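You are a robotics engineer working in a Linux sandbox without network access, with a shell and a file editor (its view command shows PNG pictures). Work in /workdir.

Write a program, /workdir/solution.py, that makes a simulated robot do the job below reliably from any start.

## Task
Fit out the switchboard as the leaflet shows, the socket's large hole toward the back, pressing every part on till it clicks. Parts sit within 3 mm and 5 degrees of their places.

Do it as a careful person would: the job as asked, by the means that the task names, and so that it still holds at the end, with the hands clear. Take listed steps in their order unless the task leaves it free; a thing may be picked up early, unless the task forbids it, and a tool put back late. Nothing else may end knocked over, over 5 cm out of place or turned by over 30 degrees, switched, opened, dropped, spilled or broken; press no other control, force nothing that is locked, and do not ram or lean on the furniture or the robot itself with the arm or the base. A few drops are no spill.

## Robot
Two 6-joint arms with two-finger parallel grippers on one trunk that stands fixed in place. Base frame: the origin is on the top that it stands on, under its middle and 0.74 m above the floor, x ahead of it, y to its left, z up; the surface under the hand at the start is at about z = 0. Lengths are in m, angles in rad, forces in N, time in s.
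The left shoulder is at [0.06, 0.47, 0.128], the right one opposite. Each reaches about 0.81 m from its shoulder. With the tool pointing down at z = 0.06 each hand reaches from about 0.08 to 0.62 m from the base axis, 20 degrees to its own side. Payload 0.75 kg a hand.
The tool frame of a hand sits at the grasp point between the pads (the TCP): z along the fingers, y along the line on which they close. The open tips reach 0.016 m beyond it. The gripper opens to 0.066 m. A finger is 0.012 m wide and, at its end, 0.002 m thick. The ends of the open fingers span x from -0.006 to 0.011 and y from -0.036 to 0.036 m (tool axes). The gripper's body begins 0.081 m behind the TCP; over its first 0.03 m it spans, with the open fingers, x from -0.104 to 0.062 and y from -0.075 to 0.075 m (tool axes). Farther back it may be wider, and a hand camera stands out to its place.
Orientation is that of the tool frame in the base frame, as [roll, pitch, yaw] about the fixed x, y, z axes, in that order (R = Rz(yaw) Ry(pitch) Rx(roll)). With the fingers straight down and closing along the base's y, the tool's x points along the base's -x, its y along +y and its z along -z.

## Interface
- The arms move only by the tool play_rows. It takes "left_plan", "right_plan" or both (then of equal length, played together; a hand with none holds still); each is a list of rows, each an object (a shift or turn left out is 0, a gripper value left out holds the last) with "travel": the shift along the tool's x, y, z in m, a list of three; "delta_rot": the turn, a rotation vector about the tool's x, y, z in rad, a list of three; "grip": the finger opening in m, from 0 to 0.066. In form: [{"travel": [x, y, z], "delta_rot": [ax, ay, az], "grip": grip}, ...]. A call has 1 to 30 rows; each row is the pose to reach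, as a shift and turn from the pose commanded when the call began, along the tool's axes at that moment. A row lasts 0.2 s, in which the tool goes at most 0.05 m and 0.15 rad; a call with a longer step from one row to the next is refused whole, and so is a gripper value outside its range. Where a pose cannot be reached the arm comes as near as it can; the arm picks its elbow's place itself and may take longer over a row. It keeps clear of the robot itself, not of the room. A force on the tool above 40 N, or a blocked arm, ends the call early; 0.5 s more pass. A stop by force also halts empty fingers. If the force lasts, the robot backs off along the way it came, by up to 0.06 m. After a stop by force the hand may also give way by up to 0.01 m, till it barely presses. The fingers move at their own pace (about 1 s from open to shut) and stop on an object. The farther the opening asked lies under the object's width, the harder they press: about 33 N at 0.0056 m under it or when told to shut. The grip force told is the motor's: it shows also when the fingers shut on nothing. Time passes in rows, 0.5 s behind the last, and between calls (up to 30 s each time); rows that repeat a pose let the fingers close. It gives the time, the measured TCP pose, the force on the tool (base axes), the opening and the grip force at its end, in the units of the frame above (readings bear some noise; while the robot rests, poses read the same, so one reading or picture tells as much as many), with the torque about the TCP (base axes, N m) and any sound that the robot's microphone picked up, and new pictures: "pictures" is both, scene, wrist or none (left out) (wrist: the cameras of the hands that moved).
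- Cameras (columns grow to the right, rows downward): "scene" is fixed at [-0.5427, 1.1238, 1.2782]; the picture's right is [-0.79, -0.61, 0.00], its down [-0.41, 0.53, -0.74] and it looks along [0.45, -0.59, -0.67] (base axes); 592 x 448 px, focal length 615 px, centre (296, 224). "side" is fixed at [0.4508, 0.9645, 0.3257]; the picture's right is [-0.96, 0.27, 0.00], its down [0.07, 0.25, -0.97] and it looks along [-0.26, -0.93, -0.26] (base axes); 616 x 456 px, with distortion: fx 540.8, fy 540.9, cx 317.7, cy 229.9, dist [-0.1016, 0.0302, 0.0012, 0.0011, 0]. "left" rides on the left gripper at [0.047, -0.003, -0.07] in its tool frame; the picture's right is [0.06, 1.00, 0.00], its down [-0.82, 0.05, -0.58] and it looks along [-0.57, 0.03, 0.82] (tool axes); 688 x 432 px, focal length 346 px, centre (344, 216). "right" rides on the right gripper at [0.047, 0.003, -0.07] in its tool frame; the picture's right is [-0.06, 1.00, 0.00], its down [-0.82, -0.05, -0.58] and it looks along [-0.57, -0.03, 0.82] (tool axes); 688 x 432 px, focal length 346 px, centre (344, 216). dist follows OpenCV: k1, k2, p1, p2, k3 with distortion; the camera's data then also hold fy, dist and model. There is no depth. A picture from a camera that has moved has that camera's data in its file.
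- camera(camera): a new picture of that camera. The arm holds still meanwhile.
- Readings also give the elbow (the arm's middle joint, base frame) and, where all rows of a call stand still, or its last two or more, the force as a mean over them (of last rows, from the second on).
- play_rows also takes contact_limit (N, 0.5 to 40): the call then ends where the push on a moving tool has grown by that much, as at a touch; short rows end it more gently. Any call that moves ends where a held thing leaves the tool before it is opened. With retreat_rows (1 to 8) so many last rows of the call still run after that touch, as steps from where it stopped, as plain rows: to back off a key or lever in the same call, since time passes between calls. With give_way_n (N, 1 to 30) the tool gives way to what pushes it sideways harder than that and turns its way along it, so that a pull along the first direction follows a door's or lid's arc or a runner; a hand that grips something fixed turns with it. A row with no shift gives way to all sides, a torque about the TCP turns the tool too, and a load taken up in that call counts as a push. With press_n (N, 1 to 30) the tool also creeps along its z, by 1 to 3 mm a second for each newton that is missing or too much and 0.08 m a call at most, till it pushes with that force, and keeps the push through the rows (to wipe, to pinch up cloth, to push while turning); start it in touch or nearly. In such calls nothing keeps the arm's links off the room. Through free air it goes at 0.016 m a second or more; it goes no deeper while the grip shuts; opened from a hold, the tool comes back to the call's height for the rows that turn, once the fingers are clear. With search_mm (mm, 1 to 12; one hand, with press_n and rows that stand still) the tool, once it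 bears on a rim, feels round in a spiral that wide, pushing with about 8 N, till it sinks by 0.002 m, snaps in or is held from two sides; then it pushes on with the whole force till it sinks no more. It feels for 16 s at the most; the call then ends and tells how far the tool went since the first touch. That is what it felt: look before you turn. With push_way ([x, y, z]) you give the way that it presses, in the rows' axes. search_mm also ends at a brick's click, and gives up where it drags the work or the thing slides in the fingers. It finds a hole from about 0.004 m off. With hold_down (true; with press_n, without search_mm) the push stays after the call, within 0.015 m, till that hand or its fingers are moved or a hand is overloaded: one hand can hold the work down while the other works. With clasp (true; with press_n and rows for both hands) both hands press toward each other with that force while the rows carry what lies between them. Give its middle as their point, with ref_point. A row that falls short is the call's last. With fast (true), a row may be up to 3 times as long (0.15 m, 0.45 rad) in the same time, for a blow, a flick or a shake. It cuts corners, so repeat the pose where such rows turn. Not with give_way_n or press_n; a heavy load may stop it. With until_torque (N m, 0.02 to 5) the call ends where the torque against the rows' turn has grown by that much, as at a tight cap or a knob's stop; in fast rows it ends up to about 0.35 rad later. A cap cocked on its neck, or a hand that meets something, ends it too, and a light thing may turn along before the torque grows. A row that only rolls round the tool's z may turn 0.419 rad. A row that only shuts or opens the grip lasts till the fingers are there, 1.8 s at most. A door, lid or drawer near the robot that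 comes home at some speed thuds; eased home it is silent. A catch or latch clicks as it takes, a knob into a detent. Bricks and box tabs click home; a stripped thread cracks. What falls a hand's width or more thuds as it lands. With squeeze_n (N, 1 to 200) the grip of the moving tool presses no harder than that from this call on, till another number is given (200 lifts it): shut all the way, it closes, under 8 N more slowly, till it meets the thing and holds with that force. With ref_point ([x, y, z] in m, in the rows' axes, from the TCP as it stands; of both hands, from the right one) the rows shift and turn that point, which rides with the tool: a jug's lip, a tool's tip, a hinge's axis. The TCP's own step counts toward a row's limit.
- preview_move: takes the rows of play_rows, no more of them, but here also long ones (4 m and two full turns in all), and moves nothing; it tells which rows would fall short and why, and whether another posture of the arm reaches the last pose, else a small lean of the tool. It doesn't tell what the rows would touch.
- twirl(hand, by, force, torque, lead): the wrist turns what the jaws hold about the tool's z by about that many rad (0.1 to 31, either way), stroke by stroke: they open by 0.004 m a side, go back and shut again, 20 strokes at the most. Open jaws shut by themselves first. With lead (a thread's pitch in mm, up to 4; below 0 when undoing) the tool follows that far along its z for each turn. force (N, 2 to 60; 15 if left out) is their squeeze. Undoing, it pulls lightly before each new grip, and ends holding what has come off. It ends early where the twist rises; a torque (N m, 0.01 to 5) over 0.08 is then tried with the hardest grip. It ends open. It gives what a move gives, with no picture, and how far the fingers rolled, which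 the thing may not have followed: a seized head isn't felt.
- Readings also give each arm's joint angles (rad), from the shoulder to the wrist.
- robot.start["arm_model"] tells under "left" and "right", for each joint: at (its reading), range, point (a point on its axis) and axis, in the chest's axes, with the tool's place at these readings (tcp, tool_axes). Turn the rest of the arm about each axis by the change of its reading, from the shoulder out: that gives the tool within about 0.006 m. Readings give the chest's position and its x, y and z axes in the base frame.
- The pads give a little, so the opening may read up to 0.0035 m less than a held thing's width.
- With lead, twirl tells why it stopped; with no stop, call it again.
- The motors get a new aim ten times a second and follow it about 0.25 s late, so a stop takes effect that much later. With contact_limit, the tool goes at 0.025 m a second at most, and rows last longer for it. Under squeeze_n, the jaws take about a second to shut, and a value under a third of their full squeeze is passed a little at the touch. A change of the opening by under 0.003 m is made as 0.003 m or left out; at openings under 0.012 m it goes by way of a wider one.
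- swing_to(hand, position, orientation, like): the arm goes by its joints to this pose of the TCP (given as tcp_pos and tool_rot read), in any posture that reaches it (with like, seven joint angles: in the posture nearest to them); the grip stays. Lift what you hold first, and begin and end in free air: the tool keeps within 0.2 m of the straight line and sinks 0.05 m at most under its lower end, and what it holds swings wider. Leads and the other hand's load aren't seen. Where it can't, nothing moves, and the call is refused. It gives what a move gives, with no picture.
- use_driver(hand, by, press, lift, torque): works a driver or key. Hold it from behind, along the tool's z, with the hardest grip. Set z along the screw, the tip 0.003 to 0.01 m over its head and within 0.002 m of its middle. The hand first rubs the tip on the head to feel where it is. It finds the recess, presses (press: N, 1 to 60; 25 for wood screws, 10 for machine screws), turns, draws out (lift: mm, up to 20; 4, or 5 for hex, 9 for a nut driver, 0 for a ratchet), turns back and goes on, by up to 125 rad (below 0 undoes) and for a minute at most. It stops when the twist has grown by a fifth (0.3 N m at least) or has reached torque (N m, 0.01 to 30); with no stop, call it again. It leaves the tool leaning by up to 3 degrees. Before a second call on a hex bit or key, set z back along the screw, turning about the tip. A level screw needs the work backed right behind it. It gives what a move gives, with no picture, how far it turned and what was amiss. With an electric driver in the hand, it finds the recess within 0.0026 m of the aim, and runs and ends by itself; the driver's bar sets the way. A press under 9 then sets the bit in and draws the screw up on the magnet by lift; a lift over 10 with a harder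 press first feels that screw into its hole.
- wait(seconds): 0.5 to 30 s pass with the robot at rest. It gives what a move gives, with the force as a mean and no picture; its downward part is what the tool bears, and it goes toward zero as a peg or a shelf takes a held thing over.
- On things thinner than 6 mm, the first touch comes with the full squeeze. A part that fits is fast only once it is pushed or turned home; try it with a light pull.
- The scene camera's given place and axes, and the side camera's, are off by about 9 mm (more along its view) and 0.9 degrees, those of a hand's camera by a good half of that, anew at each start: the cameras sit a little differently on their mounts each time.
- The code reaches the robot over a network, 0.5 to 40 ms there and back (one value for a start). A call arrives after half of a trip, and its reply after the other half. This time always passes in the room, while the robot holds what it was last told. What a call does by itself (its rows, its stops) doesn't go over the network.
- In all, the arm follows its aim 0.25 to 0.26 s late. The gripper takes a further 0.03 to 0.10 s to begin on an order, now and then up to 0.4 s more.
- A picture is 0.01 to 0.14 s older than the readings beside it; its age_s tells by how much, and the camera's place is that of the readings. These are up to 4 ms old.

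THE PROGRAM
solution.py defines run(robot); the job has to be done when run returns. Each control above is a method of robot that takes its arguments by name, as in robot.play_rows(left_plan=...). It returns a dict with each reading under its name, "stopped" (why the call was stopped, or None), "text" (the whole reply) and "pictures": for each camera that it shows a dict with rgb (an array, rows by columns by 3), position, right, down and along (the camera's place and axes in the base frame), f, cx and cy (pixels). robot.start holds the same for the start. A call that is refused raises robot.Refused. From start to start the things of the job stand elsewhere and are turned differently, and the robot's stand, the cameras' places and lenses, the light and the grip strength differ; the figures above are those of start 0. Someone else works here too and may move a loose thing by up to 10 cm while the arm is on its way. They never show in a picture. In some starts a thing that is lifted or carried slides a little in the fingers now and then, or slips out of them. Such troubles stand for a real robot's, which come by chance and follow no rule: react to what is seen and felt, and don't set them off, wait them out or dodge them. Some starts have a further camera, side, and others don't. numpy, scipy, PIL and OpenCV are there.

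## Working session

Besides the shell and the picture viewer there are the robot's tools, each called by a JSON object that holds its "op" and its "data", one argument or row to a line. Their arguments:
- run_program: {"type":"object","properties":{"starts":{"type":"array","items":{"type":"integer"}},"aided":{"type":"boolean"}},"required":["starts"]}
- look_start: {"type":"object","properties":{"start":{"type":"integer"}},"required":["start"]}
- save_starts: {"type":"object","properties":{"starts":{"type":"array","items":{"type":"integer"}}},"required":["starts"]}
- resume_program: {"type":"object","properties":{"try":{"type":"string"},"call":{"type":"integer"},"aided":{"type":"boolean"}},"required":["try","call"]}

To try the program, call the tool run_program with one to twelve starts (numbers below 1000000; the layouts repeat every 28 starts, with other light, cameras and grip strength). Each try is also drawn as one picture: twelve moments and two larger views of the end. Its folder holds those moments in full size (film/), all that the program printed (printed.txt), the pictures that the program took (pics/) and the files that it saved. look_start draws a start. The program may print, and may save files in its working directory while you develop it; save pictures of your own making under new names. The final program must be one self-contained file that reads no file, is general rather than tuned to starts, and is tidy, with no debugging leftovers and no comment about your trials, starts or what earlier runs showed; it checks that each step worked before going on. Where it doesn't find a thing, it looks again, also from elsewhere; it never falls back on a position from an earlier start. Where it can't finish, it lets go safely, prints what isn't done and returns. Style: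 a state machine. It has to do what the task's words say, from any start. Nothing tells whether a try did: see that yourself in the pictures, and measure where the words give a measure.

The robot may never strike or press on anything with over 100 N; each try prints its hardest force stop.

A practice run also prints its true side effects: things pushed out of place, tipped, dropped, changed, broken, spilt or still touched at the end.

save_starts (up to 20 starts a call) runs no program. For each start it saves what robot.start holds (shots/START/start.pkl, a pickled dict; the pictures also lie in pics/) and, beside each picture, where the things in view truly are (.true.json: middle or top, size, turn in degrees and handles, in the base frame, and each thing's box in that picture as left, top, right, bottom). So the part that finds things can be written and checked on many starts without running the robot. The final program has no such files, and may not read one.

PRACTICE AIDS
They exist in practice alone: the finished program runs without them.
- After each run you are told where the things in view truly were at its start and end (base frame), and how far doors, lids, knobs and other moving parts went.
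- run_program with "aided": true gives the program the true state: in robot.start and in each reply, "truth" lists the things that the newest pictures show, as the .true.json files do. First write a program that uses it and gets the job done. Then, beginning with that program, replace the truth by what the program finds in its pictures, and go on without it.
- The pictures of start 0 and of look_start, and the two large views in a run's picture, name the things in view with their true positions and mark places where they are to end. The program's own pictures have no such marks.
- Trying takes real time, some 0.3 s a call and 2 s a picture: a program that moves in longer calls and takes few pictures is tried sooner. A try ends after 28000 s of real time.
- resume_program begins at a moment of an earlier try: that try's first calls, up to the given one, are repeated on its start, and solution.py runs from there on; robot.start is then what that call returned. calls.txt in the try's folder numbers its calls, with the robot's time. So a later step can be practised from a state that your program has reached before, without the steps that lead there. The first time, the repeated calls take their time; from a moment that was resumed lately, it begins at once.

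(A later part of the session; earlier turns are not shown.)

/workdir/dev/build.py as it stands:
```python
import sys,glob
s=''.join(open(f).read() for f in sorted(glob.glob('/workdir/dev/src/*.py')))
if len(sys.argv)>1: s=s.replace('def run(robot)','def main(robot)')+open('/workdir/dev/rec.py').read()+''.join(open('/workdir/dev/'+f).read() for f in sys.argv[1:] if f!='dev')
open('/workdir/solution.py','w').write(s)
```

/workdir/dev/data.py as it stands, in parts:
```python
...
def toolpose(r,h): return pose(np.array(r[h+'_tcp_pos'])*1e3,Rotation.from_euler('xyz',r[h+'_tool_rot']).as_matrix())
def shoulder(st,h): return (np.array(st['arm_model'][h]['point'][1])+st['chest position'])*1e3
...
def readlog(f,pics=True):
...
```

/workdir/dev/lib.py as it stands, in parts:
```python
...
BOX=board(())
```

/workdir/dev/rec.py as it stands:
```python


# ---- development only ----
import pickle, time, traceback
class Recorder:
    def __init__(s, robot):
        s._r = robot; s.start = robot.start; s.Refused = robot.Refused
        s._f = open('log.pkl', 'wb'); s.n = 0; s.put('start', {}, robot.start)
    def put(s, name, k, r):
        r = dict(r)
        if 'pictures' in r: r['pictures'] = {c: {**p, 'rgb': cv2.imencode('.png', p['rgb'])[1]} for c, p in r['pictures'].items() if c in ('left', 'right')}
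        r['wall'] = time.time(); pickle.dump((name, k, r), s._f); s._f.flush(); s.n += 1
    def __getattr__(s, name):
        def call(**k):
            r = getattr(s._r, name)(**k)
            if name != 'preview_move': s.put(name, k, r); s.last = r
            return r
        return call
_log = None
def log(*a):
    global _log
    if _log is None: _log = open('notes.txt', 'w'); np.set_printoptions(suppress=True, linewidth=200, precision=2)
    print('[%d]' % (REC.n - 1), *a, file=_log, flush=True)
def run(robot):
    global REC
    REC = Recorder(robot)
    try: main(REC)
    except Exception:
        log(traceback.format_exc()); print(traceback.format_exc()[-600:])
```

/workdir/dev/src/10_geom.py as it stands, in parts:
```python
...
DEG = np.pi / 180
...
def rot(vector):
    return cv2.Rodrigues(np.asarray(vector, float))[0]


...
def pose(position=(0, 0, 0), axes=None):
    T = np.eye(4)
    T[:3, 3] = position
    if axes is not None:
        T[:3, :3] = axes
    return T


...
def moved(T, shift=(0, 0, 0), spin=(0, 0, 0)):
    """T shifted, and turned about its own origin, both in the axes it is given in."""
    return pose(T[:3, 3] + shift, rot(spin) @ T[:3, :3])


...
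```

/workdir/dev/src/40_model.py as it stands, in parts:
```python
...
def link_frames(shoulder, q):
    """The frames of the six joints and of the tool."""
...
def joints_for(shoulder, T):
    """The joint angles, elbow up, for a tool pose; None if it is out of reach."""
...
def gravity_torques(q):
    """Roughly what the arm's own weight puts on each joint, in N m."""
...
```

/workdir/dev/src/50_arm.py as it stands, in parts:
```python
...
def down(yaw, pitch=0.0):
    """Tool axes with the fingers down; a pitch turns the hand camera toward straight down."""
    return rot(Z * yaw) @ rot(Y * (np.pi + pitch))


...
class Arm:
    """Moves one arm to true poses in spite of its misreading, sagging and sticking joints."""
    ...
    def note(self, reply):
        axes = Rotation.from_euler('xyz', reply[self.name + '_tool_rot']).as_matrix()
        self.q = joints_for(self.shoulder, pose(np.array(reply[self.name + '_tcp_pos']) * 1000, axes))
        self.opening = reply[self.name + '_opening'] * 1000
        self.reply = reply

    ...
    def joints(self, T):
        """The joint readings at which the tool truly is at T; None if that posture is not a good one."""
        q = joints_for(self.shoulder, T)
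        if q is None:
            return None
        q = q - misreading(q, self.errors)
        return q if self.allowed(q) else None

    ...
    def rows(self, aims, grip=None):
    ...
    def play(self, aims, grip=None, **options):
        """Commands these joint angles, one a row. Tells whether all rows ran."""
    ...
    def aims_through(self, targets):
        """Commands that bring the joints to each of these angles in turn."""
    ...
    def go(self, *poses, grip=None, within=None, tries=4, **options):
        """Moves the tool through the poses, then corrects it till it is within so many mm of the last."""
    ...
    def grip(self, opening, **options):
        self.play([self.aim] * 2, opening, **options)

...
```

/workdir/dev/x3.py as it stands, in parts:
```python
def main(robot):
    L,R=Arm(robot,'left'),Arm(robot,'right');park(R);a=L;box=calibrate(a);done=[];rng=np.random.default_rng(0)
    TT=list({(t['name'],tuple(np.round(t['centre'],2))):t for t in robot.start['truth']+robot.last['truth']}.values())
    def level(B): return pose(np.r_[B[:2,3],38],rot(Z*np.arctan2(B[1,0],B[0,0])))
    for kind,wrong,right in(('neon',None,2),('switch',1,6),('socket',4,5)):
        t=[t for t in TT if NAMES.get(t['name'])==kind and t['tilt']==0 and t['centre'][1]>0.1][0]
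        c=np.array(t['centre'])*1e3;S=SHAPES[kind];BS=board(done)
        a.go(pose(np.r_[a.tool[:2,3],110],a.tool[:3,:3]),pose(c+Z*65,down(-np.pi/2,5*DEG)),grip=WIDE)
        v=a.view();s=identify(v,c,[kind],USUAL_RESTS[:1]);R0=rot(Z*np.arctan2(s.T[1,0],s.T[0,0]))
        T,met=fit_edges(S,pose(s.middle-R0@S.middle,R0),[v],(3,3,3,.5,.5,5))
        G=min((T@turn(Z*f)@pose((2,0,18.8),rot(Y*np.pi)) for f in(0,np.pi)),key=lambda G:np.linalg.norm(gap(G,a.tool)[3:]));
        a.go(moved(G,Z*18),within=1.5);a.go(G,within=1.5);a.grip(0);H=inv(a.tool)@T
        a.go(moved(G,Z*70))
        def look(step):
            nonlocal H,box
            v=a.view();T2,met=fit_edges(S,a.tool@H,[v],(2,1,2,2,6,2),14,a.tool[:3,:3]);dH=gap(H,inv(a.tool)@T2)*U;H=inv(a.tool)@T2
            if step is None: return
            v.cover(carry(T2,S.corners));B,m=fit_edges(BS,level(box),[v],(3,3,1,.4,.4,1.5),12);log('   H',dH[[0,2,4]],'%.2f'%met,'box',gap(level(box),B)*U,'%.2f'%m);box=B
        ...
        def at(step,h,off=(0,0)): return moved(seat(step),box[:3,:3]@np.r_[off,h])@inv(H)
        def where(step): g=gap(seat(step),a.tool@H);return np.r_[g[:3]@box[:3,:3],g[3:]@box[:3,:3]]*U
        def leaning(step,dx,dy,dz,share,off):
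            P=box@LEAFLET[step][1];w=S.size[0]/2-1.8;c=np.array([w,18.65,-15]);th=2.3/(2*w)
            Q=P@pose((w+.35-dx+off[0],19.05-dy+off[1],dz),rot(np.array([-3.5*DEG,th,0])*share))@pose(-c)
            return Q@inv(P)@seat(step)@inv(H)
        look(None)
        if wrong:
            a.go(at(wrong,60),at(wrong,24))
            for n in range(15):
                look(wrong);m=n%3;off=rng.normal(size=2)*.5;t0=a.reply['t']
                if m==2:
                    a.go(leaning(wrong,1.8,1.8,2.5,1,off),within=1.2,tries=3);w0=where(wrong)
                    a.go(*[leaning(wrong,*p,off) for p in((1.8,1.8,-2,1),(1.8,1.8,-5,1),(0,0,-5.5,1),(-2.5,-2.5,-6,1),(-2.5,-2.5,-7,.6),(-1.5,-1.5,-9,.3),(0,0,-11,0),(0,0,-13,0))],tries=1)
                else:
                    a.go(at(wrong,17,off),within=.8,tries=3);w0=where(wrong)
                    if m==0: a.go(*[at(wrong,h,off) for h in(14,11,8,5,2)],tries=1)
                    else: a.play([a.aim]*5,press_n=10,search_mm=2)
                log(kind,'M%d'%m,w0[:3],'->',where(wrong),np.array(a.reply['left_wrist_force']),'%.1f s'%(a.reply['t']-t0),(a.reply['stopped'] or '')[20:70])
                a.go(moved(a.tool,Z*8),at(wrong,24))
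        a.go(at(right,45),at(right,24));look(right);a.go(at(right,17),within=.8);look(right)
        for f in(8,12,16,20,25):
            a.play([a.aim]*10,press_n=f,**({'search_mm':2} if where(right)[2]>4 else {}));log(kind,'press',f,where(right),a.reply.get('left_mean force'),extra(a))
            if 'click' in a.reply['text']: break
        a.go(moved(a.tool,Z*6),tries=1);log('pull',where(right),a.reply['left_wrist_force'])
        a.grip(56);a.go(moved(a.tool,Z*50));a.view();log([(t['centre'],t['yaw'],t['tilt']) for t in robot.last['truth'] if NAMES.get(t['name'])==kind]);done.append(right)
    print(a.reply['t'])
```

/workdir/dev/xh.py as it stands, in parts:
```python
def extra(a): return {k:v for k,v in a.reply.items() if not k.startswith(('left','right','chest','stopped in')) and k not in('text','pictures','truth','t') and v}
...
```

```bash
cd /workdir/dev
cat x1.py x1b.py; python3 -c "
from data import *
L=readlog('012_start15',False);last=None
for i,(n,k,r) in enumerate(L):
    b=[t for t in r.get('truth',[]) if 'box' in t['name']]
    if b and (b[0]['centre'],b[0]['yaw'])!=last: last=(b[0]['centre'],b[0]['yaw']);print(i,n,last,r.get('t'),r.get('left_tcp_pos'))
for i in range(18,32): print(i,L[i][0],L[i][2].get('t'),L[i][2].get('left_tcp_pos'),L[i][2].get('left_opening'))
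L=readlog('012_start0',False)
print([(i,r['heard']) for i,(n,k,r) in enumerate(L) if 'heard' in r])
"
```

```text
def main(robot):
    st=robot.start;H=('left','right')
    sh={h:(np.array(st['arm_model'][h]['point'][1])+st['chest position'])*1e3 for h in H}
    tp=lambda r,h:pose(np.array(r[h+'_tcp_pos'])*1e3,Rotation.from_euler('xyz',r[h+'_tool_rot']).as_matrix())
    aim={h:joints_for(sh[h],tp(st,h)) for h in H};out=[]
    def go(q,tag,hold=0):
        plans={};n=max(1,int(np.ceil(max(abs(q[h]-aim[h]).max() for h in H)/0.05)))
        for h in H:
            B=inv(link_frames(sh[h],aim[h])[-1]);rows=[]
            for t in list(np.arange(1,n+1)/n)+[1]*hold:
                D=B@link_frames(sh[h],aim[h]+(q[h]-aim[h])*t)[-1];rows.append(dict(travel=(D[:3,3]/1e3).tolist(),delta_rot=rotvec(D[:3,:3]).tolist()))
            plans[h+'_plan']=rows
        r=robot.play_rows(**plans)
        for h in H:
            m=joints_for(sh[h],tp(r,h));out.append((tag,h,aim[h].copy(),q[h].copy(),m,np.array(r[h+'_joint angles']),r[h+'_wrist_force']));aim[h]=q[h].copy()
    D=np.diag([-1.,1,-1])
    for k,(x,y,z) in enumerate([(330,130,90),(300,250,60),(240,370,60),(400,60,100)]):
        q0={h:joints_for(sh[h],pose((x,y*s if k<3 or s>0 else -300,z),D)) for h,s in zip(H,(1,-1))}
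        if k==0:
            for h in H:
                T=link_frames(sh[h],q0[h])[-1];r=robot.swing_to(hand=h,position=(T[:3,3]/1e3).tolist(),orientation=Rotation.from_matrix(T[:3,:3]).as_euler('xyz').tolist());aim[h]=q0[h]
                log(h,(joints_for(sh[h],tp(r,h))-q0[h])*1e3,r['t'],r['text'][:150])
        go(q0,(k,'go'))
        for a in(1,-1,1,-1):
            v=a*.04*np.array([1,1,-1,1,1,1]);go({h:q0[h]+v for h in H},(k,'big'))
        go({h:q0[h]+v for h in H},(k,'hold'),5)
        if k in(0,2):
            for i in range(1,5): go({h:q0[h]+v*(1+i*.025) for h in H},(k,'on'))
            for i in range(1,13): go({h:q0[h]+v*1.1+i*np.array([1,4,-2,1,1.5,1.2])*1e-3 for h in H},(k,'back'))
    pickle.dump(out,open('fr.pkl','wb'))
from data import *
log=readlog('006_start3',False);st=log[0][2]
for h in('left','right'):
    sh=shoulder(st,h);C=toolpose(st,h);sg=np.array([1,1,1,1,1,1]) if h=='left' else np.array([-1,1,1,-1,1,-1])
    for i,(n,k,r) in enumerate(log[1:25]):
        if n=='swing_to' and k['hand']==h:C=pose(np.array(k['position'])*1e3,Rotation.from_euler('xyz',k['orientation']).as_matrix())
        if h+'_plan' in k: x=k[h+'_plan'][-1];C=C@pose(np.array(x['travel'])*1e3,rot(x['delta_rot']))
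        a=joints_for(sh,C)*1e3;j=np.array(r[h+'_joint angles'])[REAL_JOINTS]*sg*1e3;q=joints_for(sh,toolpose(r,h))*1e3
        if i==6:a0=a;j0=j;p0=toolpose(r,h)[:3,3];c0=C[:3,3]
        if i>=6:print(i,(a-a0).round(1),(j-j0).round(0),(q-j).round(1),(C[:3,3]-c0).round(1),(toolpose(r,h)[:3,3]-p0).round(1))
0 start ([0.243, 0.007, 0.019], -90.0) 0.0 [0.3304, 0.1242, 0.2572]
19 play_rows ([0.153, 0.011, 0.019], -88.0) 49.0 [0.2065, 0.1979, 0.0835]
269 play_rows ([0.153, 0.011, 0.019], -87.0) 691.4 [0.2141, 0.0334, 0.0704]
18 camera None None None
19 play_rows 49.0 [0.2065, 0.1979, 0.0835] 0.0659
20 camera None None None
21 play_rows 50.7 [0.2008, 0.196, 0.0546] 0.0659
22 play_rows 51.8 [0.2017, 0.1954, 0.0384] 0.0659
23 play_rows 53.6 [0.2019, 0.1959, 0.0379] 0.0438
24 play_rows 55.4 [0.2034, 0.1951, 0.1081] 0.0438
25 camera None None None
26 play_rows 60.4 [0.2801, 0.0127, 0.0782] 0.0438
27 camera None None None
28 play_rows 61.5 [0.2792, 0.0087, 0.0771] 0.0438
29 play_rows 62.4 [0.2787, 0.0095, 0.0741] 0.0438
30 play_rows 63.3 [0.2783, 0.0097, 0.0764] 0.0438
31 play_rows 64.3 [0.2794, 0.0096, 0.0743] 0.0438
[(39, 'snap'), (152, 'snap')]
```

```bash
cd /workdir/dev; cat > q4.py <<'E'
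from data import *
for run in ('006_start3','006_start0'):
  log=readlog(run,False);st=log[0][2]
  for h in('left',):
    sh=shoulder(st,h);C=toolpose(st,h)
    for i,(n,k,r) in enumerate(log[1:25]):
        if n=='swing_to' and k['hand']==h:C=pose(np.array(k['position'])*1e3,Rotation.from_euler('xyz',k['orientation']).as_matrix())
        if h+'_plan' in k: x=k[h+'_plan'][-1];C=C@pose(np.array(x['travel'])*1e3,rot(x['delta_rot']))
        a=joints_for(sh,C)*1e3;q=joints_for(sh,toolpose(r,h))*1e3
        if i==2:a0=a
        if i>=2:print(i,(a-a0).round(1),(q-a0).round(1),(a-q).round(1),r[h+'_wrist_force'])
E
python3 q4.py
```

```text
2 [0. 0. 0. 0. 0. 0.] [ 0.4  3.2  6.1 -3.2 -0.7 -2.1] [-0.4 -3.2 -6.1  3.2  0.7  2.1] [0.8, -0.7, 2.1]
3 [ 40.  40. -40.  40.  40.  40.] [ 40.8  46.  -26.3  33.7  37.2  41.3] [ -0.8  -6.  -13.7   6.3   2.8  -1.3] [-4.4, 4.7, -1.0]
4 [-40. -40.  40. -40. -40. -40.] [-39.6 -13.3  41.6 -35.2 -33.3 -36.8] [ -0.4 -26.7  -1.6  -4.8  -6.7  -3.2] [4.0, -5.8, -0.9]
5 [ 40.  40. -40.  40.  40.  40.] [ 40.2  43.4 -24.4  32.8  33.9  37. ] [ -0.2  -3.4 -15.6   7.2   6.1   3. ] [-3.8, 4.4, -1.0]
6 [-40. -40.  40. -40. -40. -40.] [-42.8  -9.   37.  -34.6 -35.3 -38.2] [  2.8 -31.    3.   -5.4  -4.7  -1.8] [4.4, -5.2, -0.1]
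7 [-40. -40.  40. -40. -40. -40.] [-42.9  -9.4  37.3 -34.6 -35.3 -40.4] [  2.9 -30.6   2.7  -5.4  -4.7   0.4] [4.8, -5.9, -1.3]
8 [-41. -41.  41. -41. -41. -41.] [-42.7 -10.2  38.2 -35.4 -36.1 -41.9] [  1.7 -30.8   2.8  -5.6  -4.9   0.9] [4.5, -4.5, -0.4]
9 [-42. -42.  42. -42. -42. -42.] [-44.  -14.5  43.3 -35.4 -37.  -43.1] [  2.  -27.5  -1.3  -6.6  -5.    1.1] [3.3, -5.9, -0.3]
10 [-43. -43.  43. -43. -43. -43.] [-44.3 -14.9  44.  -35.4 -37.2 -43.4] [  1.3 -28.1  -1.   -7.6  -5.8   0.4] [4.2, -5.1, 0.3]
11 [-44. -44.  44. -44. -44. -44.] [-46.1 -14.9  47.7 -35.4 -40.9 -45.1] [  2.1 -29.1  -3.7  -8.6  -3.1   1.1] [4.0, -5.5, 0.0]
12 [-43.  -40.   42.  -43.  -42.5 -42.8] [-46.3 -14.3  46.7 -35.4 -40.5 -45.3] [  3.3 -25.7  -4.7  -7.6  -2.    2.5] [4.2, -4.4, -0.7]
13 [-42.  -36.   40.  -42.  -41.  -41.6] [-46.3 -14.4  46.5 -35.4 -40.3 -45.3] [  4.3 -21.6  -6.5  -6.6  -0.7   3.7] [4.7, -4.7, -0.7]
14 [-41.  -32.   38.  -41.  -39.5 -40.4] [-46.1 -15.6  47.9 -35.7 -43.3 -42.9] [  5.1 -16.4  -9.9  -5.3   3.8   2.5] [1.1, -2.1, -0.8]
15 [-40.  -28.   36.  -40.  -38.  -39.2] [-45.8 -15.5  47.9 -35.7 -43.2 -42.6] [  5.8 -12.5 -11.9  -4.3   5.2   3.4] [4.2, -3.1, 0.5]
16 [-39.  -24.   34.  -39.  -36.5 -38. ] [-42.7 -16.1  47.7 -39.3 -40.  -38.2] [  3.7  -7.9 -13.7   0.3   3.5   0.2] [-1.3, 1.9, -0.7]
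17 [-38.  -20.   32.  -38.  -35.  -36.8] [-39.9 -15.9  47.8 -39.4 -40.2 -35.4] [  1.9  -4.1 -15.8   1.4   5.2  -1.4] [-2.4, 1.9, -0.2]
18 [-37.  -16.   30.  -37.  -33.5 -35.6] [-39.3 -13.9  46.4 -36.8 -37.4 -33.8] [  2.3  -2.1 -16.4  -0.2   3.9  -1.8] [-2.8, 3.6, 0.1]
19 [-36.  -12.   28.  -36.  -32.  -34.4] [-39.  -12.4  48.4 -36.  -40.3 -35.7] [  3.    0.4 -20.4   0.    8.3   1.3] [-2.3, 3.7, 0.8]
20 [-35.   -8.   26.  -35.  -30.5 -33.2] [-39.   -7.3  45.9 -32.5 -37.4 -35. ] [  4.   -0.7 -19.9  -2.5   6.9   1.8] [-3.6, 5.1, -0.6]
21 [-34.  -4.  24. -34. -29. -32.] [-38.7  -3.5  45.8 -33.2 -38.9 -34.4] [  4.7  -0.5 -21.8  -0.8   9.9   2.4] [-4.1, 5.0, -0.4]
22 [-33.   -0.   22.  -33.  -27.5 -30.8] [-34.9   2.3  40.6 -35.6 -32.  -29.7] [  1.9  -2.3 -18.6   2.6   4.5  -1.1] [-3.0, 4.0, -1.0]
23 [-32.    4.   20.  -32.  -26.  -29.6] [-32.9   7.7  36.5 -35.3 -30.5 -27.9] [  0.9  -3.7 -16.5   3.3   4.5  -1.7] [-2.8, 4.9, -0.5]
2 [0. 0. 0. 0. 0. 0.] [ 1.5  4.   4.6  0.5 -1.  -2.3] [-1.5 -4.  -4.6 -0.5  1.   2.3] [0.0, -0.4, 1.7]
3 [ 40.  40. -40.  40.  40.  40.] [ 39.7  44.3 -30.   35.4  40.3  37.8] [  0.3  -4.3 -10.    4.6  -0.3   2.2] [-3.5, 4.6, -0.3]
4 [-40. -40.  40. -40. -40. -40.] [-40.5 -11.5  39.8 -32.4 -36.4 -36.8] [  0.5 -28.5   0.2  -7.6  -3.6  -3.2] [4.2, -4.9, -0.9]
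5 [ 40.  40. -40.  40.  40.  40.] [ 43.9  39.3 -19.8  34.3  31.5  42.3] [ -3.9   0.7 -20.2   5.7   8.5  -2.3] [-3.2, 4.9, -1.0]
6 [-40. -40.  40. -40. -40. -40.] [-40.5 -16.7  42.  -31.9 -27.7 -37.1] [  0.5 -23.3  -2.   -8.1 -12.3  -2.9] [4.1, -5.7, -1.3]
7 [-40. -40.  40. -40. -40. -40.] [-40.3 -16.7  42.8 -37.3 -28.9 -36.8] [  0.3 -23.3  -2.8  -2.7 -11.1  -3.2] [4.1, -4.1, -0.8]
8 [-41. -41.  41. -41. -41. -41.] [-40.  -16.9  43.6 -38.2 -31.5 -36.1] [ -1.  -24.1  -2.6  -2.8  -9.5  -4.9] [5.3, -5.1, -1.0]
9 [-42. -42.  42. -42. -42. -42.] [-40.  -18.4  47.6 -38.3 -34.2 -40. ] [ -2.  -23.6  -5.6  -3.7  -7.8  -2. ] [3.4, -5.7, 0.3]
10 [-43. -43.  43. -43. -43. -43.] [-39.9 -18.1  47.7 -44.  -39.3 -40.6] [ -3.1 -24.9  -4.7   1.   -3.7  -2.4] [3.5, -4.6, 0.3]
11 [-44. -44.  44. -44. -44. -44.] [-39.9 -18.1  47.7 -44.  -39.3 -40.6] [ -4.1 -25.9  -3.7  -0.   -4.7  -3.4] [3.4, -3.4, -0.1]
12 [-43.  -40.   42.  -43.  -42.5 -42.8] [-40.3 -18.2  47.6 -43.4 -41.2 -41.2] [ -2.7 -21.8  -5.6   0.4  -1.3  -1.6] [3.3, -3.6, 0.5]
13 [-42.  -36.   40.  -42.  -41.  -41.6] [-41.9 -19.2  49.  -42.  -43.2 -41.3] [ -0.1 -16.8  -9.   -0.    2.2  -0.3] [2.2, -1.9, 1.1]
14 [-41.  -32.   38.  -41.  -39.5 -40.4] [-41.6 -19.2  49.  -42.9 -45.2 -40.6] [  0.6 -12.8 -11.    1.9   5.7   0.2] [1.4, -1.2, 0.0]
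15 [-40.  -28.   36.  -40.  -38.  -39.2] [-41.4 -19.9  49.8 -43.6 -44.5 -40.1] [  1.4  -8.1 -13.8   3.6   6.5   0.9] [-0.4, 0.0, 0.0]
16 [-39.  -24.   34.  -39.  -36.5 -38. ] [-41.2 -19.6  49.6 -43.6 -44.7 -39.9] [  2.2  -4.4 -15.6   4.6   8.2   1.9] [0.2, -0.6, 1.7]
17 [-38.  -20.   32.  -38.  -35.  -36.8] [-41.1 -18.5  47.9 -43.  -37.  -40.1] [  3.1  -1.5 -15.9   5.    2.    3.3] [-3.9, 5.0, -0.4]
18 [-37.  -16.   30.  -37.  -33.5 -35.6] [-40.6 -15.7  48.6 -42.9 -37.7 -39.6] [  3.6  -0.3 -18.6   5.9   4.2   4. ] [-1.6, 4.2, 0.1]
19 [-36.  -12.   28.  -36.  -32.  -34.4] [-39.1 -12.5  45.8 -37.4 -36.1 -37.3] [  3.1   0.5 -17.8   1.4   4.1   2.9] [-2.2, 2.0, 1.2]
20 [-35.   -8.   26.  -35.  -30.5 -33.2] [-39.7  -6.2  43.9 -36.2 -34.3 -38.4] [  4.7  -1.8 -17.9   1.2   3.8   5.2] [-3.2, 3.9, 0.0]
21 [-34.  -4.  24. -34. -29. -32.] [-38.7  -3.3  40.6 -37.6 -32.3 -36.8] [  4.7  -0.7 -16.6   3.6   3.3   4.8] [-2.2, 3.5, 0.7]
22 [-33.    0.   22.  -33.  -27.5 -30.8] [-37.9   1.5  42.5 -36.5 -34.1 -36.3] [  4.9  -1.5 -20.5   3.5   6.6   5.5] [-2.9, 4.1, -0.8]
23 [-32.    4.   20.  -32.  -26.  -29.6] [-36.8   4.7  37.6 -36.2 -29.5 -35.4] [  4.8  -0.7 -17.6   4.2   3.5   5.8] [-3.8, 4.6, -1.7]
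```

```bash
cd /workdir/dev; python3 - <<'E'
s=open('x3.py').read()
s=s.replace("(('neon',None,2),('switch',1,6),('socket',4,5))","(('switch',6,6),('socket',5,5))")
a=s.index("            for n in range(15)");b=s.index("        a.go(at(right,45)")
s=s[:a]+'''            for n in range(40):
                if n%4==0: look(wrong)
                off=rng.normal(size=2)*.8*(n>=12)
                if n<12:
                    a.go(at(wrong,34),at(wrong,28),at(wrong,22),tries=1);log(kind,'air',where(wrong)-(0,0,22,0,0,0));continue
                a.go(at(wrong,24,off),at(wrong,18,off),at(wrong,9,off),tries=1);w=where(wrong)
                log(kind,'peck',off,'->',w,np.array(a.reply['left_wrist_force']))
                a.go(moved(a.tool,Z*9),at(wrong,30),tries=1)
'''+s[b:]
a=s.index("        for f in(8");b=s.index("        a.grip(56)")
s=s[:a]+'''        for n in range(6):
            a.go(at(right,26),at(right,18),at(right,9),tries=1);w=where(right);log('try',w)
            if w[2]<12.5: break
            a.go(moved(a.tool,Z*9),at(right,30),tries=1)
        for h in(4,0,-3,-6,-9,-12,-16):
            a.play(a.aims_through([a.joints(at(right,h))])[-1:]*2);log(kind,'push',h,where(right),a.reply.get('left_wrist_force'),extra(a))
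            if 'heard' in a.reply: break
'''+s[b:]
open('x4.py','w').write(s)
E
python3 build.py xh.py x4.py
```

```text
(no output)
```

{"op": "run_program", "data": {
  "starts": [0,7],
  "aided": true
}}

```text
start 0: the program ran to its end; ended at 226 s after 166 calls; force stops 0; side effects: sb socket is still touched; picture: runs/013_start0/film.png
truly, at the start (base frame, m): switchboard box middle [0.293, 0.007, 0.019], turned -90.0 degrees; red main switch middle [0.253, 0.331, 0.02], turned -90.0 degrees; black fuse base middle [0.253, -0.239, 0.019], turned -90.0 degrees; orange neon indicator middle [0.253, 0.203, 0.02], turned -90.0 degrees; white switch module middle [0.253, -0.137, 0.02], turned -90.0 degrees; grey fan regulator middle [0.253, -0.302, 0.024], turned -90.0 degrees; three pin socket module middle [0.253, 0.267, 0.019], turned -90.0 degrees; white switch module middle [0.237, 0.373, 0.017], turned -96.0 degrees; white switch module middle [0.348, 0.155, 0.02], turned -90.0 degrees; white switch module middle [0.401, -0.154, 0.013], turned -9.0 degrees; green bell push middle [0.253, -0.188, 0.021], turned -90.0 degrees; china fuse carrier middle [0.351, 0.249, 0.014], turned 9.0 degrees; black regulator knob middle [0.167, -0.383, 0.008], turned 27.0 degrees; gold cover frame middle [0.373, 0.411, 0.009], turned -114.0 degrees; gold cover frame middle [0.38, -0.354, 0.009], turned -94.0 degrees; switchboard leaflet middle [0.534, 0.043, 0.133], turned -89.0 degrees
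truly, at the end (base frame, m): switchboard box middle [0.293, 0.007, 0.019], turned -90.0 degrees; red main switch middle [0.253, 0.331, 0.02], turned -90.0 degrees; black fuse base middle [0.253, -0.239, 0.019], turned -90.0 degrees; orange neon indicator middle [0.253, 0.203, 0.02], turned -90.0 degrees; white switch module middle [0.253, -0.137, 0.02], turned -90.0 degrees; grey fan regulator middle [0.253, -0.302, 0.024], turned -90.0 degrees; three pin socket module middle [0.255, 0.05, 0.065], turned -91.0 degrees; white switch module middle [0.237, 0.373, 0.017], turned -96.0 degrees; white switch module middle [0.255, 0.019, 0.037], turned -90.0 degrees; white switch module middle [0.401, -0.154, 0.013], turned -9.0 degrees; green bell push middle [0.253, -0.188, 0.021], turned -90.0 degrees; china fuse carrier middle [0.351, 0.249, 0.014], turned 10.0 degrees; black regulator knob middle [0.167, -0.383, 0.008], turned 27.0 degrees; gold cover frame middle [0.373, 0.411, 0.009], turned -114.0 degrees; gold cover frame middle [0.38, -0.354, 0.009], turned -94.0 degrees; left module board middle [0.303, 0.267, 0.003], turned -90.0 degrees
Traceback (most recent call last):
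  File "solution.py", line 846, in run
    try: main(REC)
         ~~~~^^^^^
  File "solution.py", line 901, in main
    a.go(at(wrong,24,off),at(wrong,18,off),at(wrong,9,off),tries=1);w=where(wrong)
    ~~~~^^^^^^^^^^^^^^^^^^^^^^^^^^^^^^^^^^^^^^^^^^^^^^^^^^^^^^^^^^^
  File "solution.py", line 777, in go
    raise Trouble(f'the {self.name} arm does not reach there')
<run_path>.Trouble: the left arm does not reach there

start 7: the program ran to its end; ended at 297 s after 228 calls; force stops 2, the hardest at 58 N; side effects: none; picture: runs/013_start7/film.png
truly, at the start (base frame, m): switchboard box middle [0.293, 0.007, 0.019], turned -90.0 degrees; red main switch middle [0.225, 0.398, 0.017], turned -64.0 degrees; black fuse base middle [0.253, -0.239, 0.019], turned -90.0 degrees; orange neon indicator middle [0.253, 0.203, 0.02], turned -90.0 degrees; white switch module middle [0.253, -0.137, 0.02], turned -90.0 degrees; grey fan regulator middle [0.134, -0.286, 0.018], turned -68.0 degrees; three pin socket module middle [0.253, 0.267, 0.019], turned -90.0 degrees; white switch module middle [0.279, 0.406, 0.016], turned 115.0 degrees; white switch module middle [0.348, 0.155, 0.02], turned -90.0 degrees; white switch module middle [0.402, -0.142, 0.012], turned -1.0 degrees; green bell push middle [0.394, -0.226, 0.016], turned 12.0 degrees; china fuse carrier middle [0.253, 0.153, 0.017], turned -90.0 degrees; black regulator knob middle [0.128, -0.357, 0.008], turned 113.0 degrees; gold cover frame middle [0.35, 0.297, 0.011], turned -90.0 degrees; gold cover frame middle [0.357, -0.36, 0.011], turned -150.0 degrees; right module board middle [0.303, -0.253, 0.003], turned -90.0 degrees
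truly, at the end (base frame, m): switchboard box middle [0.293, 0.007, 0.019], turned -90.0 degrees; red main switch middle [0.225, 0.398, 0.017], turned -66.0 degrees; black fuse base middle [0.253, -0.239, 0.019], turned -90.0 degrees; orange neon indicator middle [0.253, 0.203, 0.02], turned -90.0 degrees; white switch module middle [0.253, -0.137, 0.02], turned -90.0 degrees; grey fan regulator middle [0.134, -0.286, 0.018], turned -68.0 degrees; three pin socket module middle [0.255, 0.047, 0.05], turned -90.0 degrees; white switch module middle [0.279, 0.406, 0.016], turned 116.0 degrees; white switch module middle [0.255, 0.018, 0.037], turned -90.0 degrees; white switch module middle [0.402, -0.142, 0.012], turned -1.0 degrees; green bell push middle [0.394, -0.226, 0.016], turned 12.0 degrees; china fuse carrier middle [0.253, 0.153, 0.017], turned -90.0 degrees; black regulator knob middle [0.128, -0.357, 0.008], turned 113.0 degrees; gold cover frame middle [0.35, 0.297, 0.011], turned -90.0 degrees; gold cover frame middle [0.357, -0.36, 0.011], turned -150.0 degrees; left module board middle [0.303, 0.267, 0.003], turned -90.0 degrees
297.2
```

```bash
cd /workdir/runs; for d in 013_start0 013_start7; do tail -n +7 $d/notes.txt | grep -v 'peck\| air\|   H' | cut -c1-200; done; cd ../dev; cat > q5.py <<'E'
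import re,sys,numpy as np,cv2,glob
np.set_printoptions(suppress=True,precision=2,linewidth=200)
ims=[]
for d in sorted(glob.glob('../runs/%s_*'%sys.argv[1])):
  for kind in('switch','socket'):
    num=lambda l:[float(x) for x in re.findall(r'-?\d+\.\d*',l)]
    L=open(d+'/notes.txt').read().split('\n');A=np.array([num(l) for l in L if kind+' air' in l]);P=np.array([num(l) for l in L if kind+' peck' in l])
    if not len(P): continue
    print(d,kind,'air mean',A.mean(0),'sd',A.std(0),'in',np.mean(P[:,4]<12.5));print(np.sort(P[:,4]))
    im=np.full((480,480,3),255,np.uint8)
    for k in range(-4,5): cv2.line(im,(240+50*k,0),(240+50*k,480),(220,)*3);cv2.line(im,(0,240+50*k),(480,240+50*k),(220,)*3)
    cv2.rectangle(im,(222,220),(258,260),(0,0,0))
    for p in P:
        c=(0,160,0) if p[4]<12.5 else (0,0,255);q=(int(240+50*p[2]),int(240-50*p[3]));cv2.circle(im,q,4,c,-1);cv2.line(im,q,(int(240+50*p[0]),int(240-50*p[1])),c);cv2.putText(im,'%.1f'%p[4],q,0,.35,(0,0,0))
    cv2.putText(im,d[8:]+kind,(5,15),0,.5,(0,0,0));ims.append(im)
cv2.imwrite('/tmp/a.png',np.hstack(ims))
E
python3 q5.py 013
```

```text
[111] try [ 1.83 -1.86 12.95 -0.04 -0.22 -0.19]
[113] try [ 0.67  0.4   9.38  0.42 -0.45  0.14]
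[114] switch push 4 [ 0.76  0.19  7.49  0.32 -0.35 -0.14] [-0.5, 0.5, 7.0] {}
[115] switch push 0 [ 0.47  0.2   3.49  0.17 -0.23 -0.12] [1.7, -2.7, 11.0] {}
[116] switch push -3 [ 0.61  0.14  2.71  0.17 -0.34 -0.1 ] [0.5, -0.5, 13.9] {}
[117] switch push -6 [ 0.83  0.33 -1.6   0.19 -0.33 -0.06] [-0.3, 0.1, 18.4] {'heard': 'snap'}
[120] [([0.253, -0.137, 0.02], -90.0, 0), ([0.237, 0.373, 0.017], -96.0, 84), ([0.255, 0.019, 0.037], -90.0, 0), ([0.401, -0.154, 0.013], -9.0, 104)]
[166] Traceback (most recent call last):
  File "solution.py", line 846, in run
    try: main(REC)
         ~~~~^^^^^
  File "solution.py", line 901, in main
    a.go(at(wrong,24,off),at(wrong,18,off),at(wrong,9,off),tries=1);w=where(wrong)
    ~~~~^^^^^^^^^^^^^^^^^^^^^^^^^^^^^^^^^^^^^^^^^^^^^^^^^^^^^^^^^^^
  File "solution.py", line 777, in go
    raise Trouble(f'the {self.name} arm does not reach there')
<run_path>.Trouble: the left arm does not reach there

[114] try [ 0.84 -0.13  9.7   0.5   0.13  0.1 ]
[115] switch push 4 [ 0.53 -0.17  5.43  0.23 -0.05  0.13] [-0.6, -1.4, 6.4] {}
[116] switch push 0 [ 0.82 -0.34  3.26  0.25 -0.28  0.04] [2.5, -4.0, 13.6] {}
[117] switch push -3 [ 0.6   0.12  1.49  0.32 -0.51  0.06] [-0.1, -2.6, 11.2] {}
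[118] switch push -6 [ 0.52  0.19 -0.81  0.15 -0.51  0.13] [-2.9, 8.3, 16.1] {'heard': 'snap'}
[121] [([0.253, -0.137, 0.02], -90.0, 0), ([0.279, 0.406, 0.016], 116.0, 89), ([0.255, 0.018, 0.037], -90.0, 1), ([0.402, -0.142, 0.012], -1.0, 80)]
[215] try [ 2.68  0.41 19.54  0.09 -1.24  0.37]
[217] try [-0.39  1.93 10.41 -0.28 -0.11  0.59]
[218] socket push 4 [-0.39  1.87 10.31 -0.05 -0.16  0.47] [-3.6, 8.2, 20.9] {}
[219] socket push 0 [-0.26  1.75  9.53  0.19 -0.32  0.24] [-6.7, 14.5, 31.0] {}
[220] socket push -3 [ 2.49  2.37  7.11  0.46 -1.33  0.45] [0.1, 1.7, 3.5] {'stopped': 'stopped in row 2 (left hand): the force on the tool passed its limit at 52 N (the readings are from after the st
[221] socket push -6 [ 2.47  2.38  7.2   0.62 -1.21  0.25] [-0.7, 4.9, 15.9] {'stops so far': '1, the hardest at 52 N'}
[222] socket push -9 [ 2.6   2.39  7.21  0.47 -1.39  0.34] [-6.7, 15.3, 31.2] {'stops so far': '1, the hardest at 52 N'}
[223] socket push -12 [ 2.84  2.41  7.13  0.37 -1.62  0.43] [-1.7, 3.9, 1.9] {'stopped': 'stopped in row 2 (left hand): the force on the tool passed its limit at 58 N (the readings are from after the 
[224] socket push -16 [ 3.18  2.57  7.46  0.55 -1.9   0.48] [-7.2, 14.9, 31.7] {'stops so far': '2, the hardest at 58 N'}
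[228] [([0.255, 0.047, 0.05], -90.0, 40)]
../runs/013_start0 switch air mean [-0.65 -1.48 -1.5  -0.07  0.18 -0.07] sd [1.47 0.87 0.9  0.14 0.27 0.14] in 0.75
[ 7.56  7.84  7.9   8.16  8.19  8.36  8.46  8.61  8.75  8.83  8.96  9.04  9.08  9.27  9.28  9.7   9.83 10.27 12.24 12.45 12.47 12.71 13.26 13.35 13.42 13.54 13.64 13.66]
../runs/013_start0 socket air mean [-0.94 -0.2   0.07  0.02  0.04 -0.01] sd [1.03 0.72 2.06 0.13 0.19 0.19] in 0.625
[ 7.42  8.17  8.91 10.91 11.4  18.54 18.57 19.55]
../runs/013_start7 switch air mean [-0.47 -0.34 -2.63  0.03  0.04 -0.03] sd [0.94 0.81 1.15 0.19 0.1  0.12] in 0.6785714285714286
[ 8.36  8.64  8.72  8.83  8.93  9.21  9.24  9.25  9.31  9.36  9.42  9.45  9.56  9.57  9.75  9.77  9.84 12.22 12.43 12.98 13.2  13.45 13.46 13.49 13.58 13.59 13.63 13.71]
../runs/013_start7 socket air mean [ 0.3  -0.24  0.78  0.17 -0.03  0.01] sd [0.83 0.91 0.71 0.22 0.11 0.11] in 0.5714285714285714
[ 5.56  6.91  7.37  7.57  8.21  8.57  8.71  8.83  9.    9.28  9.43 11.07 11.19 11.44 11.82 12.04 12.88 13.52 13.77 14.88 15.18 15.54 16.02 16.71 17.88 17.91 18.03 19.21]
```

View /tmp/a.png

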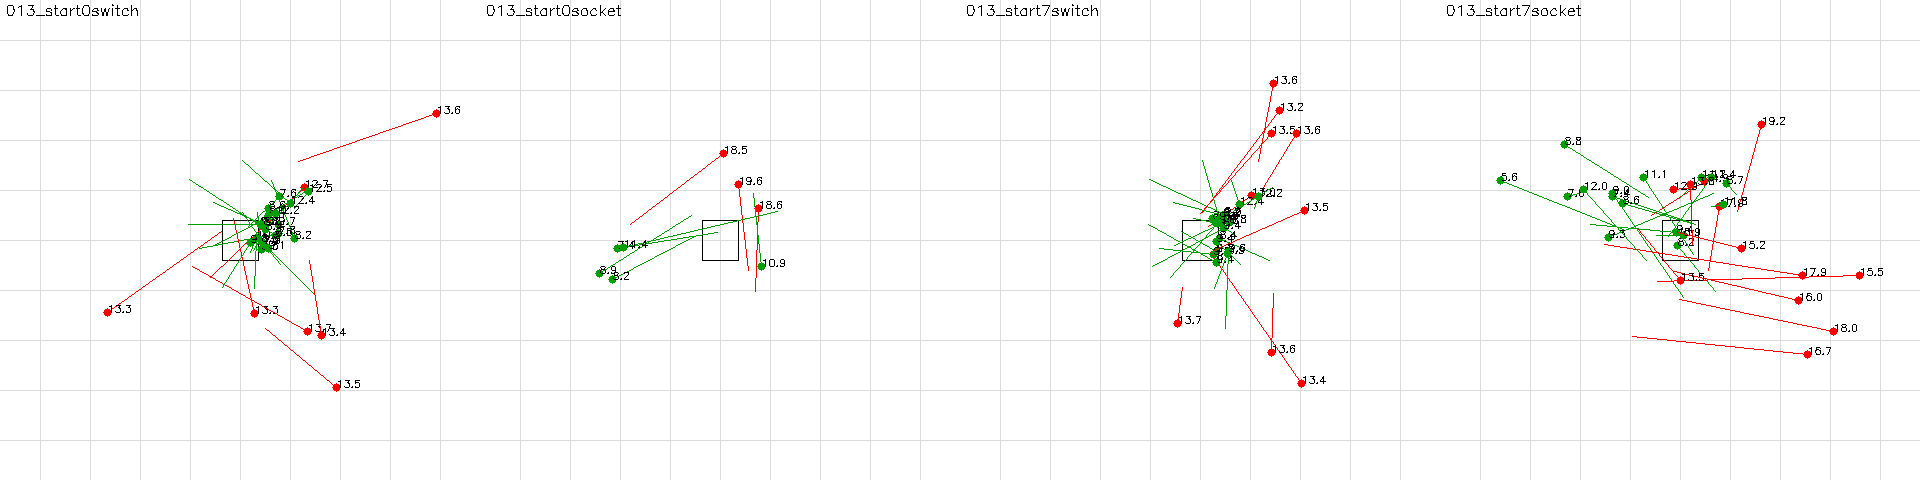

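```bash
cd /workdir/dev
cat > q6.py <<'E'
from data import *
D=[]
for f in sorted(glob.glob('../runs/0*/log.pkl')):
  if f[8:11] in('003','004','011'): continue
  try: log=readlog(f,False) if f[8:11]>'005' else pickle.load(open(f,'rb'))
  except Exception as e: print(f,e);continue
  st=log[0][2]
  for h in('left','right'):
    sh=shoulder(st,h);C=toolpose(st,h);q0=joints_for(sh,C);a0=q0;ok=True
    for i,(n,k,r) in enumerate(log[1:]):
        if n=='camera' or h+'_tcp_pos' not in r: continue
        q=joints_for(sh,toolpose(r,h))
        if n=='swing_to' and k['hand']==h: C=pose(np.array(k['position'])*1e3,Rotation.from_euler('xyz',k['orientation']).as_matrix())
        elif k.get(h+'_plan'):
            A=[a0]+[joints_for(sh,C@pose(np.array(x.get('travel',(0,0,0)))*1e3,rot(x.get('delta_rot',(0,0,0))))) for x in k[h+'_plan']]
            if any(a is None for a in A): break
            C=link_frames(sh,A[-1])[-1]
            if 'press_n' in k or r['stopped'] or 'out of reach' in r['text']: break
            A=np.array(A)
            # last monotone run of each joint's command
            run=np.zeros(6)
            for j in range(6):
                d=np.diff(A[:,j])[::-1];d=d[abs(d)>1e-6]
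                if len(d): m=np.argmax(np.r_[np.sign(d)!=np.sign(d[0]),True]);run[j]=d[:m].sum()
            D.append(dict(f=f[8:-8]+h[0],i=i+1,q=q,a=A[-1],run=run,dq=q-q0,g=gravity_torques(q),z=toolpose(r,h)[2,3],F=r[h+'_wrist_force']))
        q0=q;a0=joints_for(sh,C)
pickle.dump(D,open('/tmp/lag.pkl','wb'));print(len(D))
D=[d for d in D if d['z']>72]
for j in range(6):
    S=[d for d in D if abs(d['run'][j])>(.012,.05,.035,.02,.022,.016)[j]];y=np.array([d['a'][j]-d['q'][j] for d in S])*1e3;s=np.array([np.sign(d['run'][j]) for d in S]);g=np.array([d['g'][j] for d in S])
    X_=np.c_[np.ones(len(S)),g,s,s*abs(g)];w=np.ones(len(S))
    for _ in range(5): c=np.linalg.solve(X_.T@(X_*w[:,None])+1e-3*np.eye(4),X_.T@(w*y));r=y-X_@c;w=1/(1+(r/6)**2)
    F=np.array([d['f'] for d in S]);per=[];r2=r.copy()
    for f in set(F):
        m=F==f
        if m.sum()>14 and abs(s[m].mean())<.8: b=np.linalg.lstsq(np.c_[np.ones(m.sum()),s[m]],r[m],rcond=None)[0];per.append(np.r_[b,(r[m]-b[0]-b[1]*s[m]).std()])
    print(j+1,len(S),c,'g',np.percentile(g,[5,95]),'sd',1.48*np.median(abs(r)),'per-start sd of bias,slip',np.std(per,0)[:2],'rest',np.median(per,0)[2],len(per))
E
python3 q6.py
```

```text
949
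1 272 [0.13 0.   0.79 0.  ] g [0. 0.] sd 3.5899077951579064 per-start sd of bias,slip [1.51 0.49] rest 3.162241302329761 2
2 282 [12.55 -3.37  5.4   1.28] g [2.47 7.19] sd 3.923380570706806 per-start sd of bias,slip [3.58 1.06] rest 3.4580197441202545 4
3 394 [-43.22  14.41  26.96  -7.07] g [2.81 3.09] sd 6.8708535275191185 per-start sd of bias,slip [2.6  1.07] rest 5.370617304687605 3
4 216 [ 0.52 27.43  3.22 25.44] g [-0.14  0.14] sd 4.882133187725011 per-start sd of bias,slip [0. 0.] rest 6.657713097145476 1
5 405 [ -1.54 -22.21   4.05  -7.28] g [-0.19  0.05] sd 5.3658304913098105 per-start sd of bias,slip [2.33 1.23] rest 4.857325890877823 4
6 265 [0.78 0.   2.68 0.  ] g [-0.  0.] sd 4.347022676771249 per-start sd of bias,slip [1.39 0.32] rest 4.218914469287225 2
```

```bash
cd /workdir/dev; cat > x5.py <<'E'
def main(robot):
    a=Arm(robot,'right');out=[]
    def sw(T):
        r=robot.swing_to(hand='right',position=(T[:3,3]/1e3).tolist(),orientation=Rotation.from_matrix(T[:3,:3]).as_euler('xyz').tolist());a.note(r);a.aim=joints_for(a.shoulder,T)
    def pv(Ts,tag):
        qs=[joints_for(a.shoulder,T) for T in Ts];r=robot.preview_move(right_plan=a.rows(qs));out.append((tag,Ts,r));log(tag,r['text'][:260].replace('\n',' | '))
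    b=50*DEG;u=rot(Z*b)@X
    for yaw in(0,90,165):
        sw(pose(a.shoulder*(1,1,0)+u*280+Z*110,down(b+yaw*DEG)))
        for lean in(-30,-15,0,15,30,45):
            R=rot(np.cross(Z,u)*lean*DEG)@down(b+yaw*DEG)
            pv([pose(a.shoulder*(1,1,0)+u*280+Z*110,R)]+[pose(a.shoulder*(1,1,0)+u*r+Z*25,R) for r in range(280,70,-10) if r>60-200*np.sin(lean*DEG)],('base',yaw,lean))
    for yaw in(0,90,180):
        sw(pose((220,-20,110),down(yaw*DEG)))
        for z in(30,110,220):
            pv([pose((x,-20,z),down(yaw*DEG)) for x in range(220,20,-10)],('post',yaw,z))
    log(out[3][2].keys(),out[3][2]['text'])
    pickle.dump(out,open('pv.pkl','wb'))
E
python3 build.py x5.py
```

```text
(no output)
```

{"op": "run_program", "data": {
  "starts": [3],
  "aided": true
}}

```text
start 3: the program ran to its end; ended at 14 s after 33 calls; force stops 0; side effects: none; picture: runs/014_start3/film.png
truly, at the start (base frame, m): switchboard box middle [0.293, 0.007, 0.019], turned -90.0 degrees; red main switch middle [0.253, 0.331, 0.02], turned -90.0 degrees; black fuse base middle [0.253, -0.239, 0.019], turned -90.0 degrees; orange neon indicator middle [0.253, 0.203, 0.02], turned -90.0 degrees; white switch module middle [0.253, -0.137, 0.02], turned -90.0 degrees; grey fan regulator middle [0.16, -0.279, 0.018], turned -25.0 degrees; three pin socket module middle [0.205, 0.414, 0.016], turned 14.0 degrees; white switch module middle [0.288, 0.415, 0.015], turned 119.0 degrees; white switch module middle [0.348, 0.155, 0.02], turned -90.0 degrees; white switch module middle [0.348, -0.141, 0.02], turned -90.0 degrees; green bell push middle [0.253, -0.188, 0.021], turned -90.0 degrees; china fuse carrier middle [0.253, 0.153, 0.017], turned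 -90.0 degrees; black regulator knob middle [0.209, -0.413, 0.008], turned -113.0 degrees; gold cover frame middle [0.35, 0.297, 0.011], turned -90.0 degrees; gold cover frame middle [0.327, -0.381, 0.011], turned -93.0 degrees; left module board middle [0.303, 0.267, 0.003], turned -90.0 degrees
truly, at the end (base frame, m): switchboard box middle [0.293, 0.007, 0.019], turned -90.0 degrees; red main switch middle [0.253, 0.331, 0.02], turned -90.0 degrees; black fuse base middle [0.253, -0.239, 0.019], turned -90.0 degrees; orange neon indicator middle [0.253, 0.203, 0.02], turned -90.0 degrees; white switch module middle [0.253, -0.137, 0.02], turned -90.0 degrees; grey fan regulator middle [0.16, -0.279, 0.018], turned -25.0 degrees; three pin socket module middle [0.205, 0.414, 0.016], turned 14.0 degrees; white switch module middle [0.288, 0.415, 0.015], turned 119.0 degrees; white switch module middle [0.348, 0.155, 0.02], turned -90.0 degrees; white switch module middle [0.348, -0.141, 0.02], turned -90.0 degrees; green bell push middle [0.253, -0.188, 0.021], turned -90.0 degrees; china fuse carrier middle [0.253, 0.153, 0.017], turned -90.0 degrees; black regulator knob middle [0.209, -0.413, 0.008], turned -113.0 degrees; gold cover frame middle [0.35, 0.297, 0.011], turned -90.0 degrees; gold cover frame middle [0.327, -0.381, 0.011], turned -93.0 degrees; right module board middle [0.303, -0.253, 0.003], turned -90.0 degrees
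```

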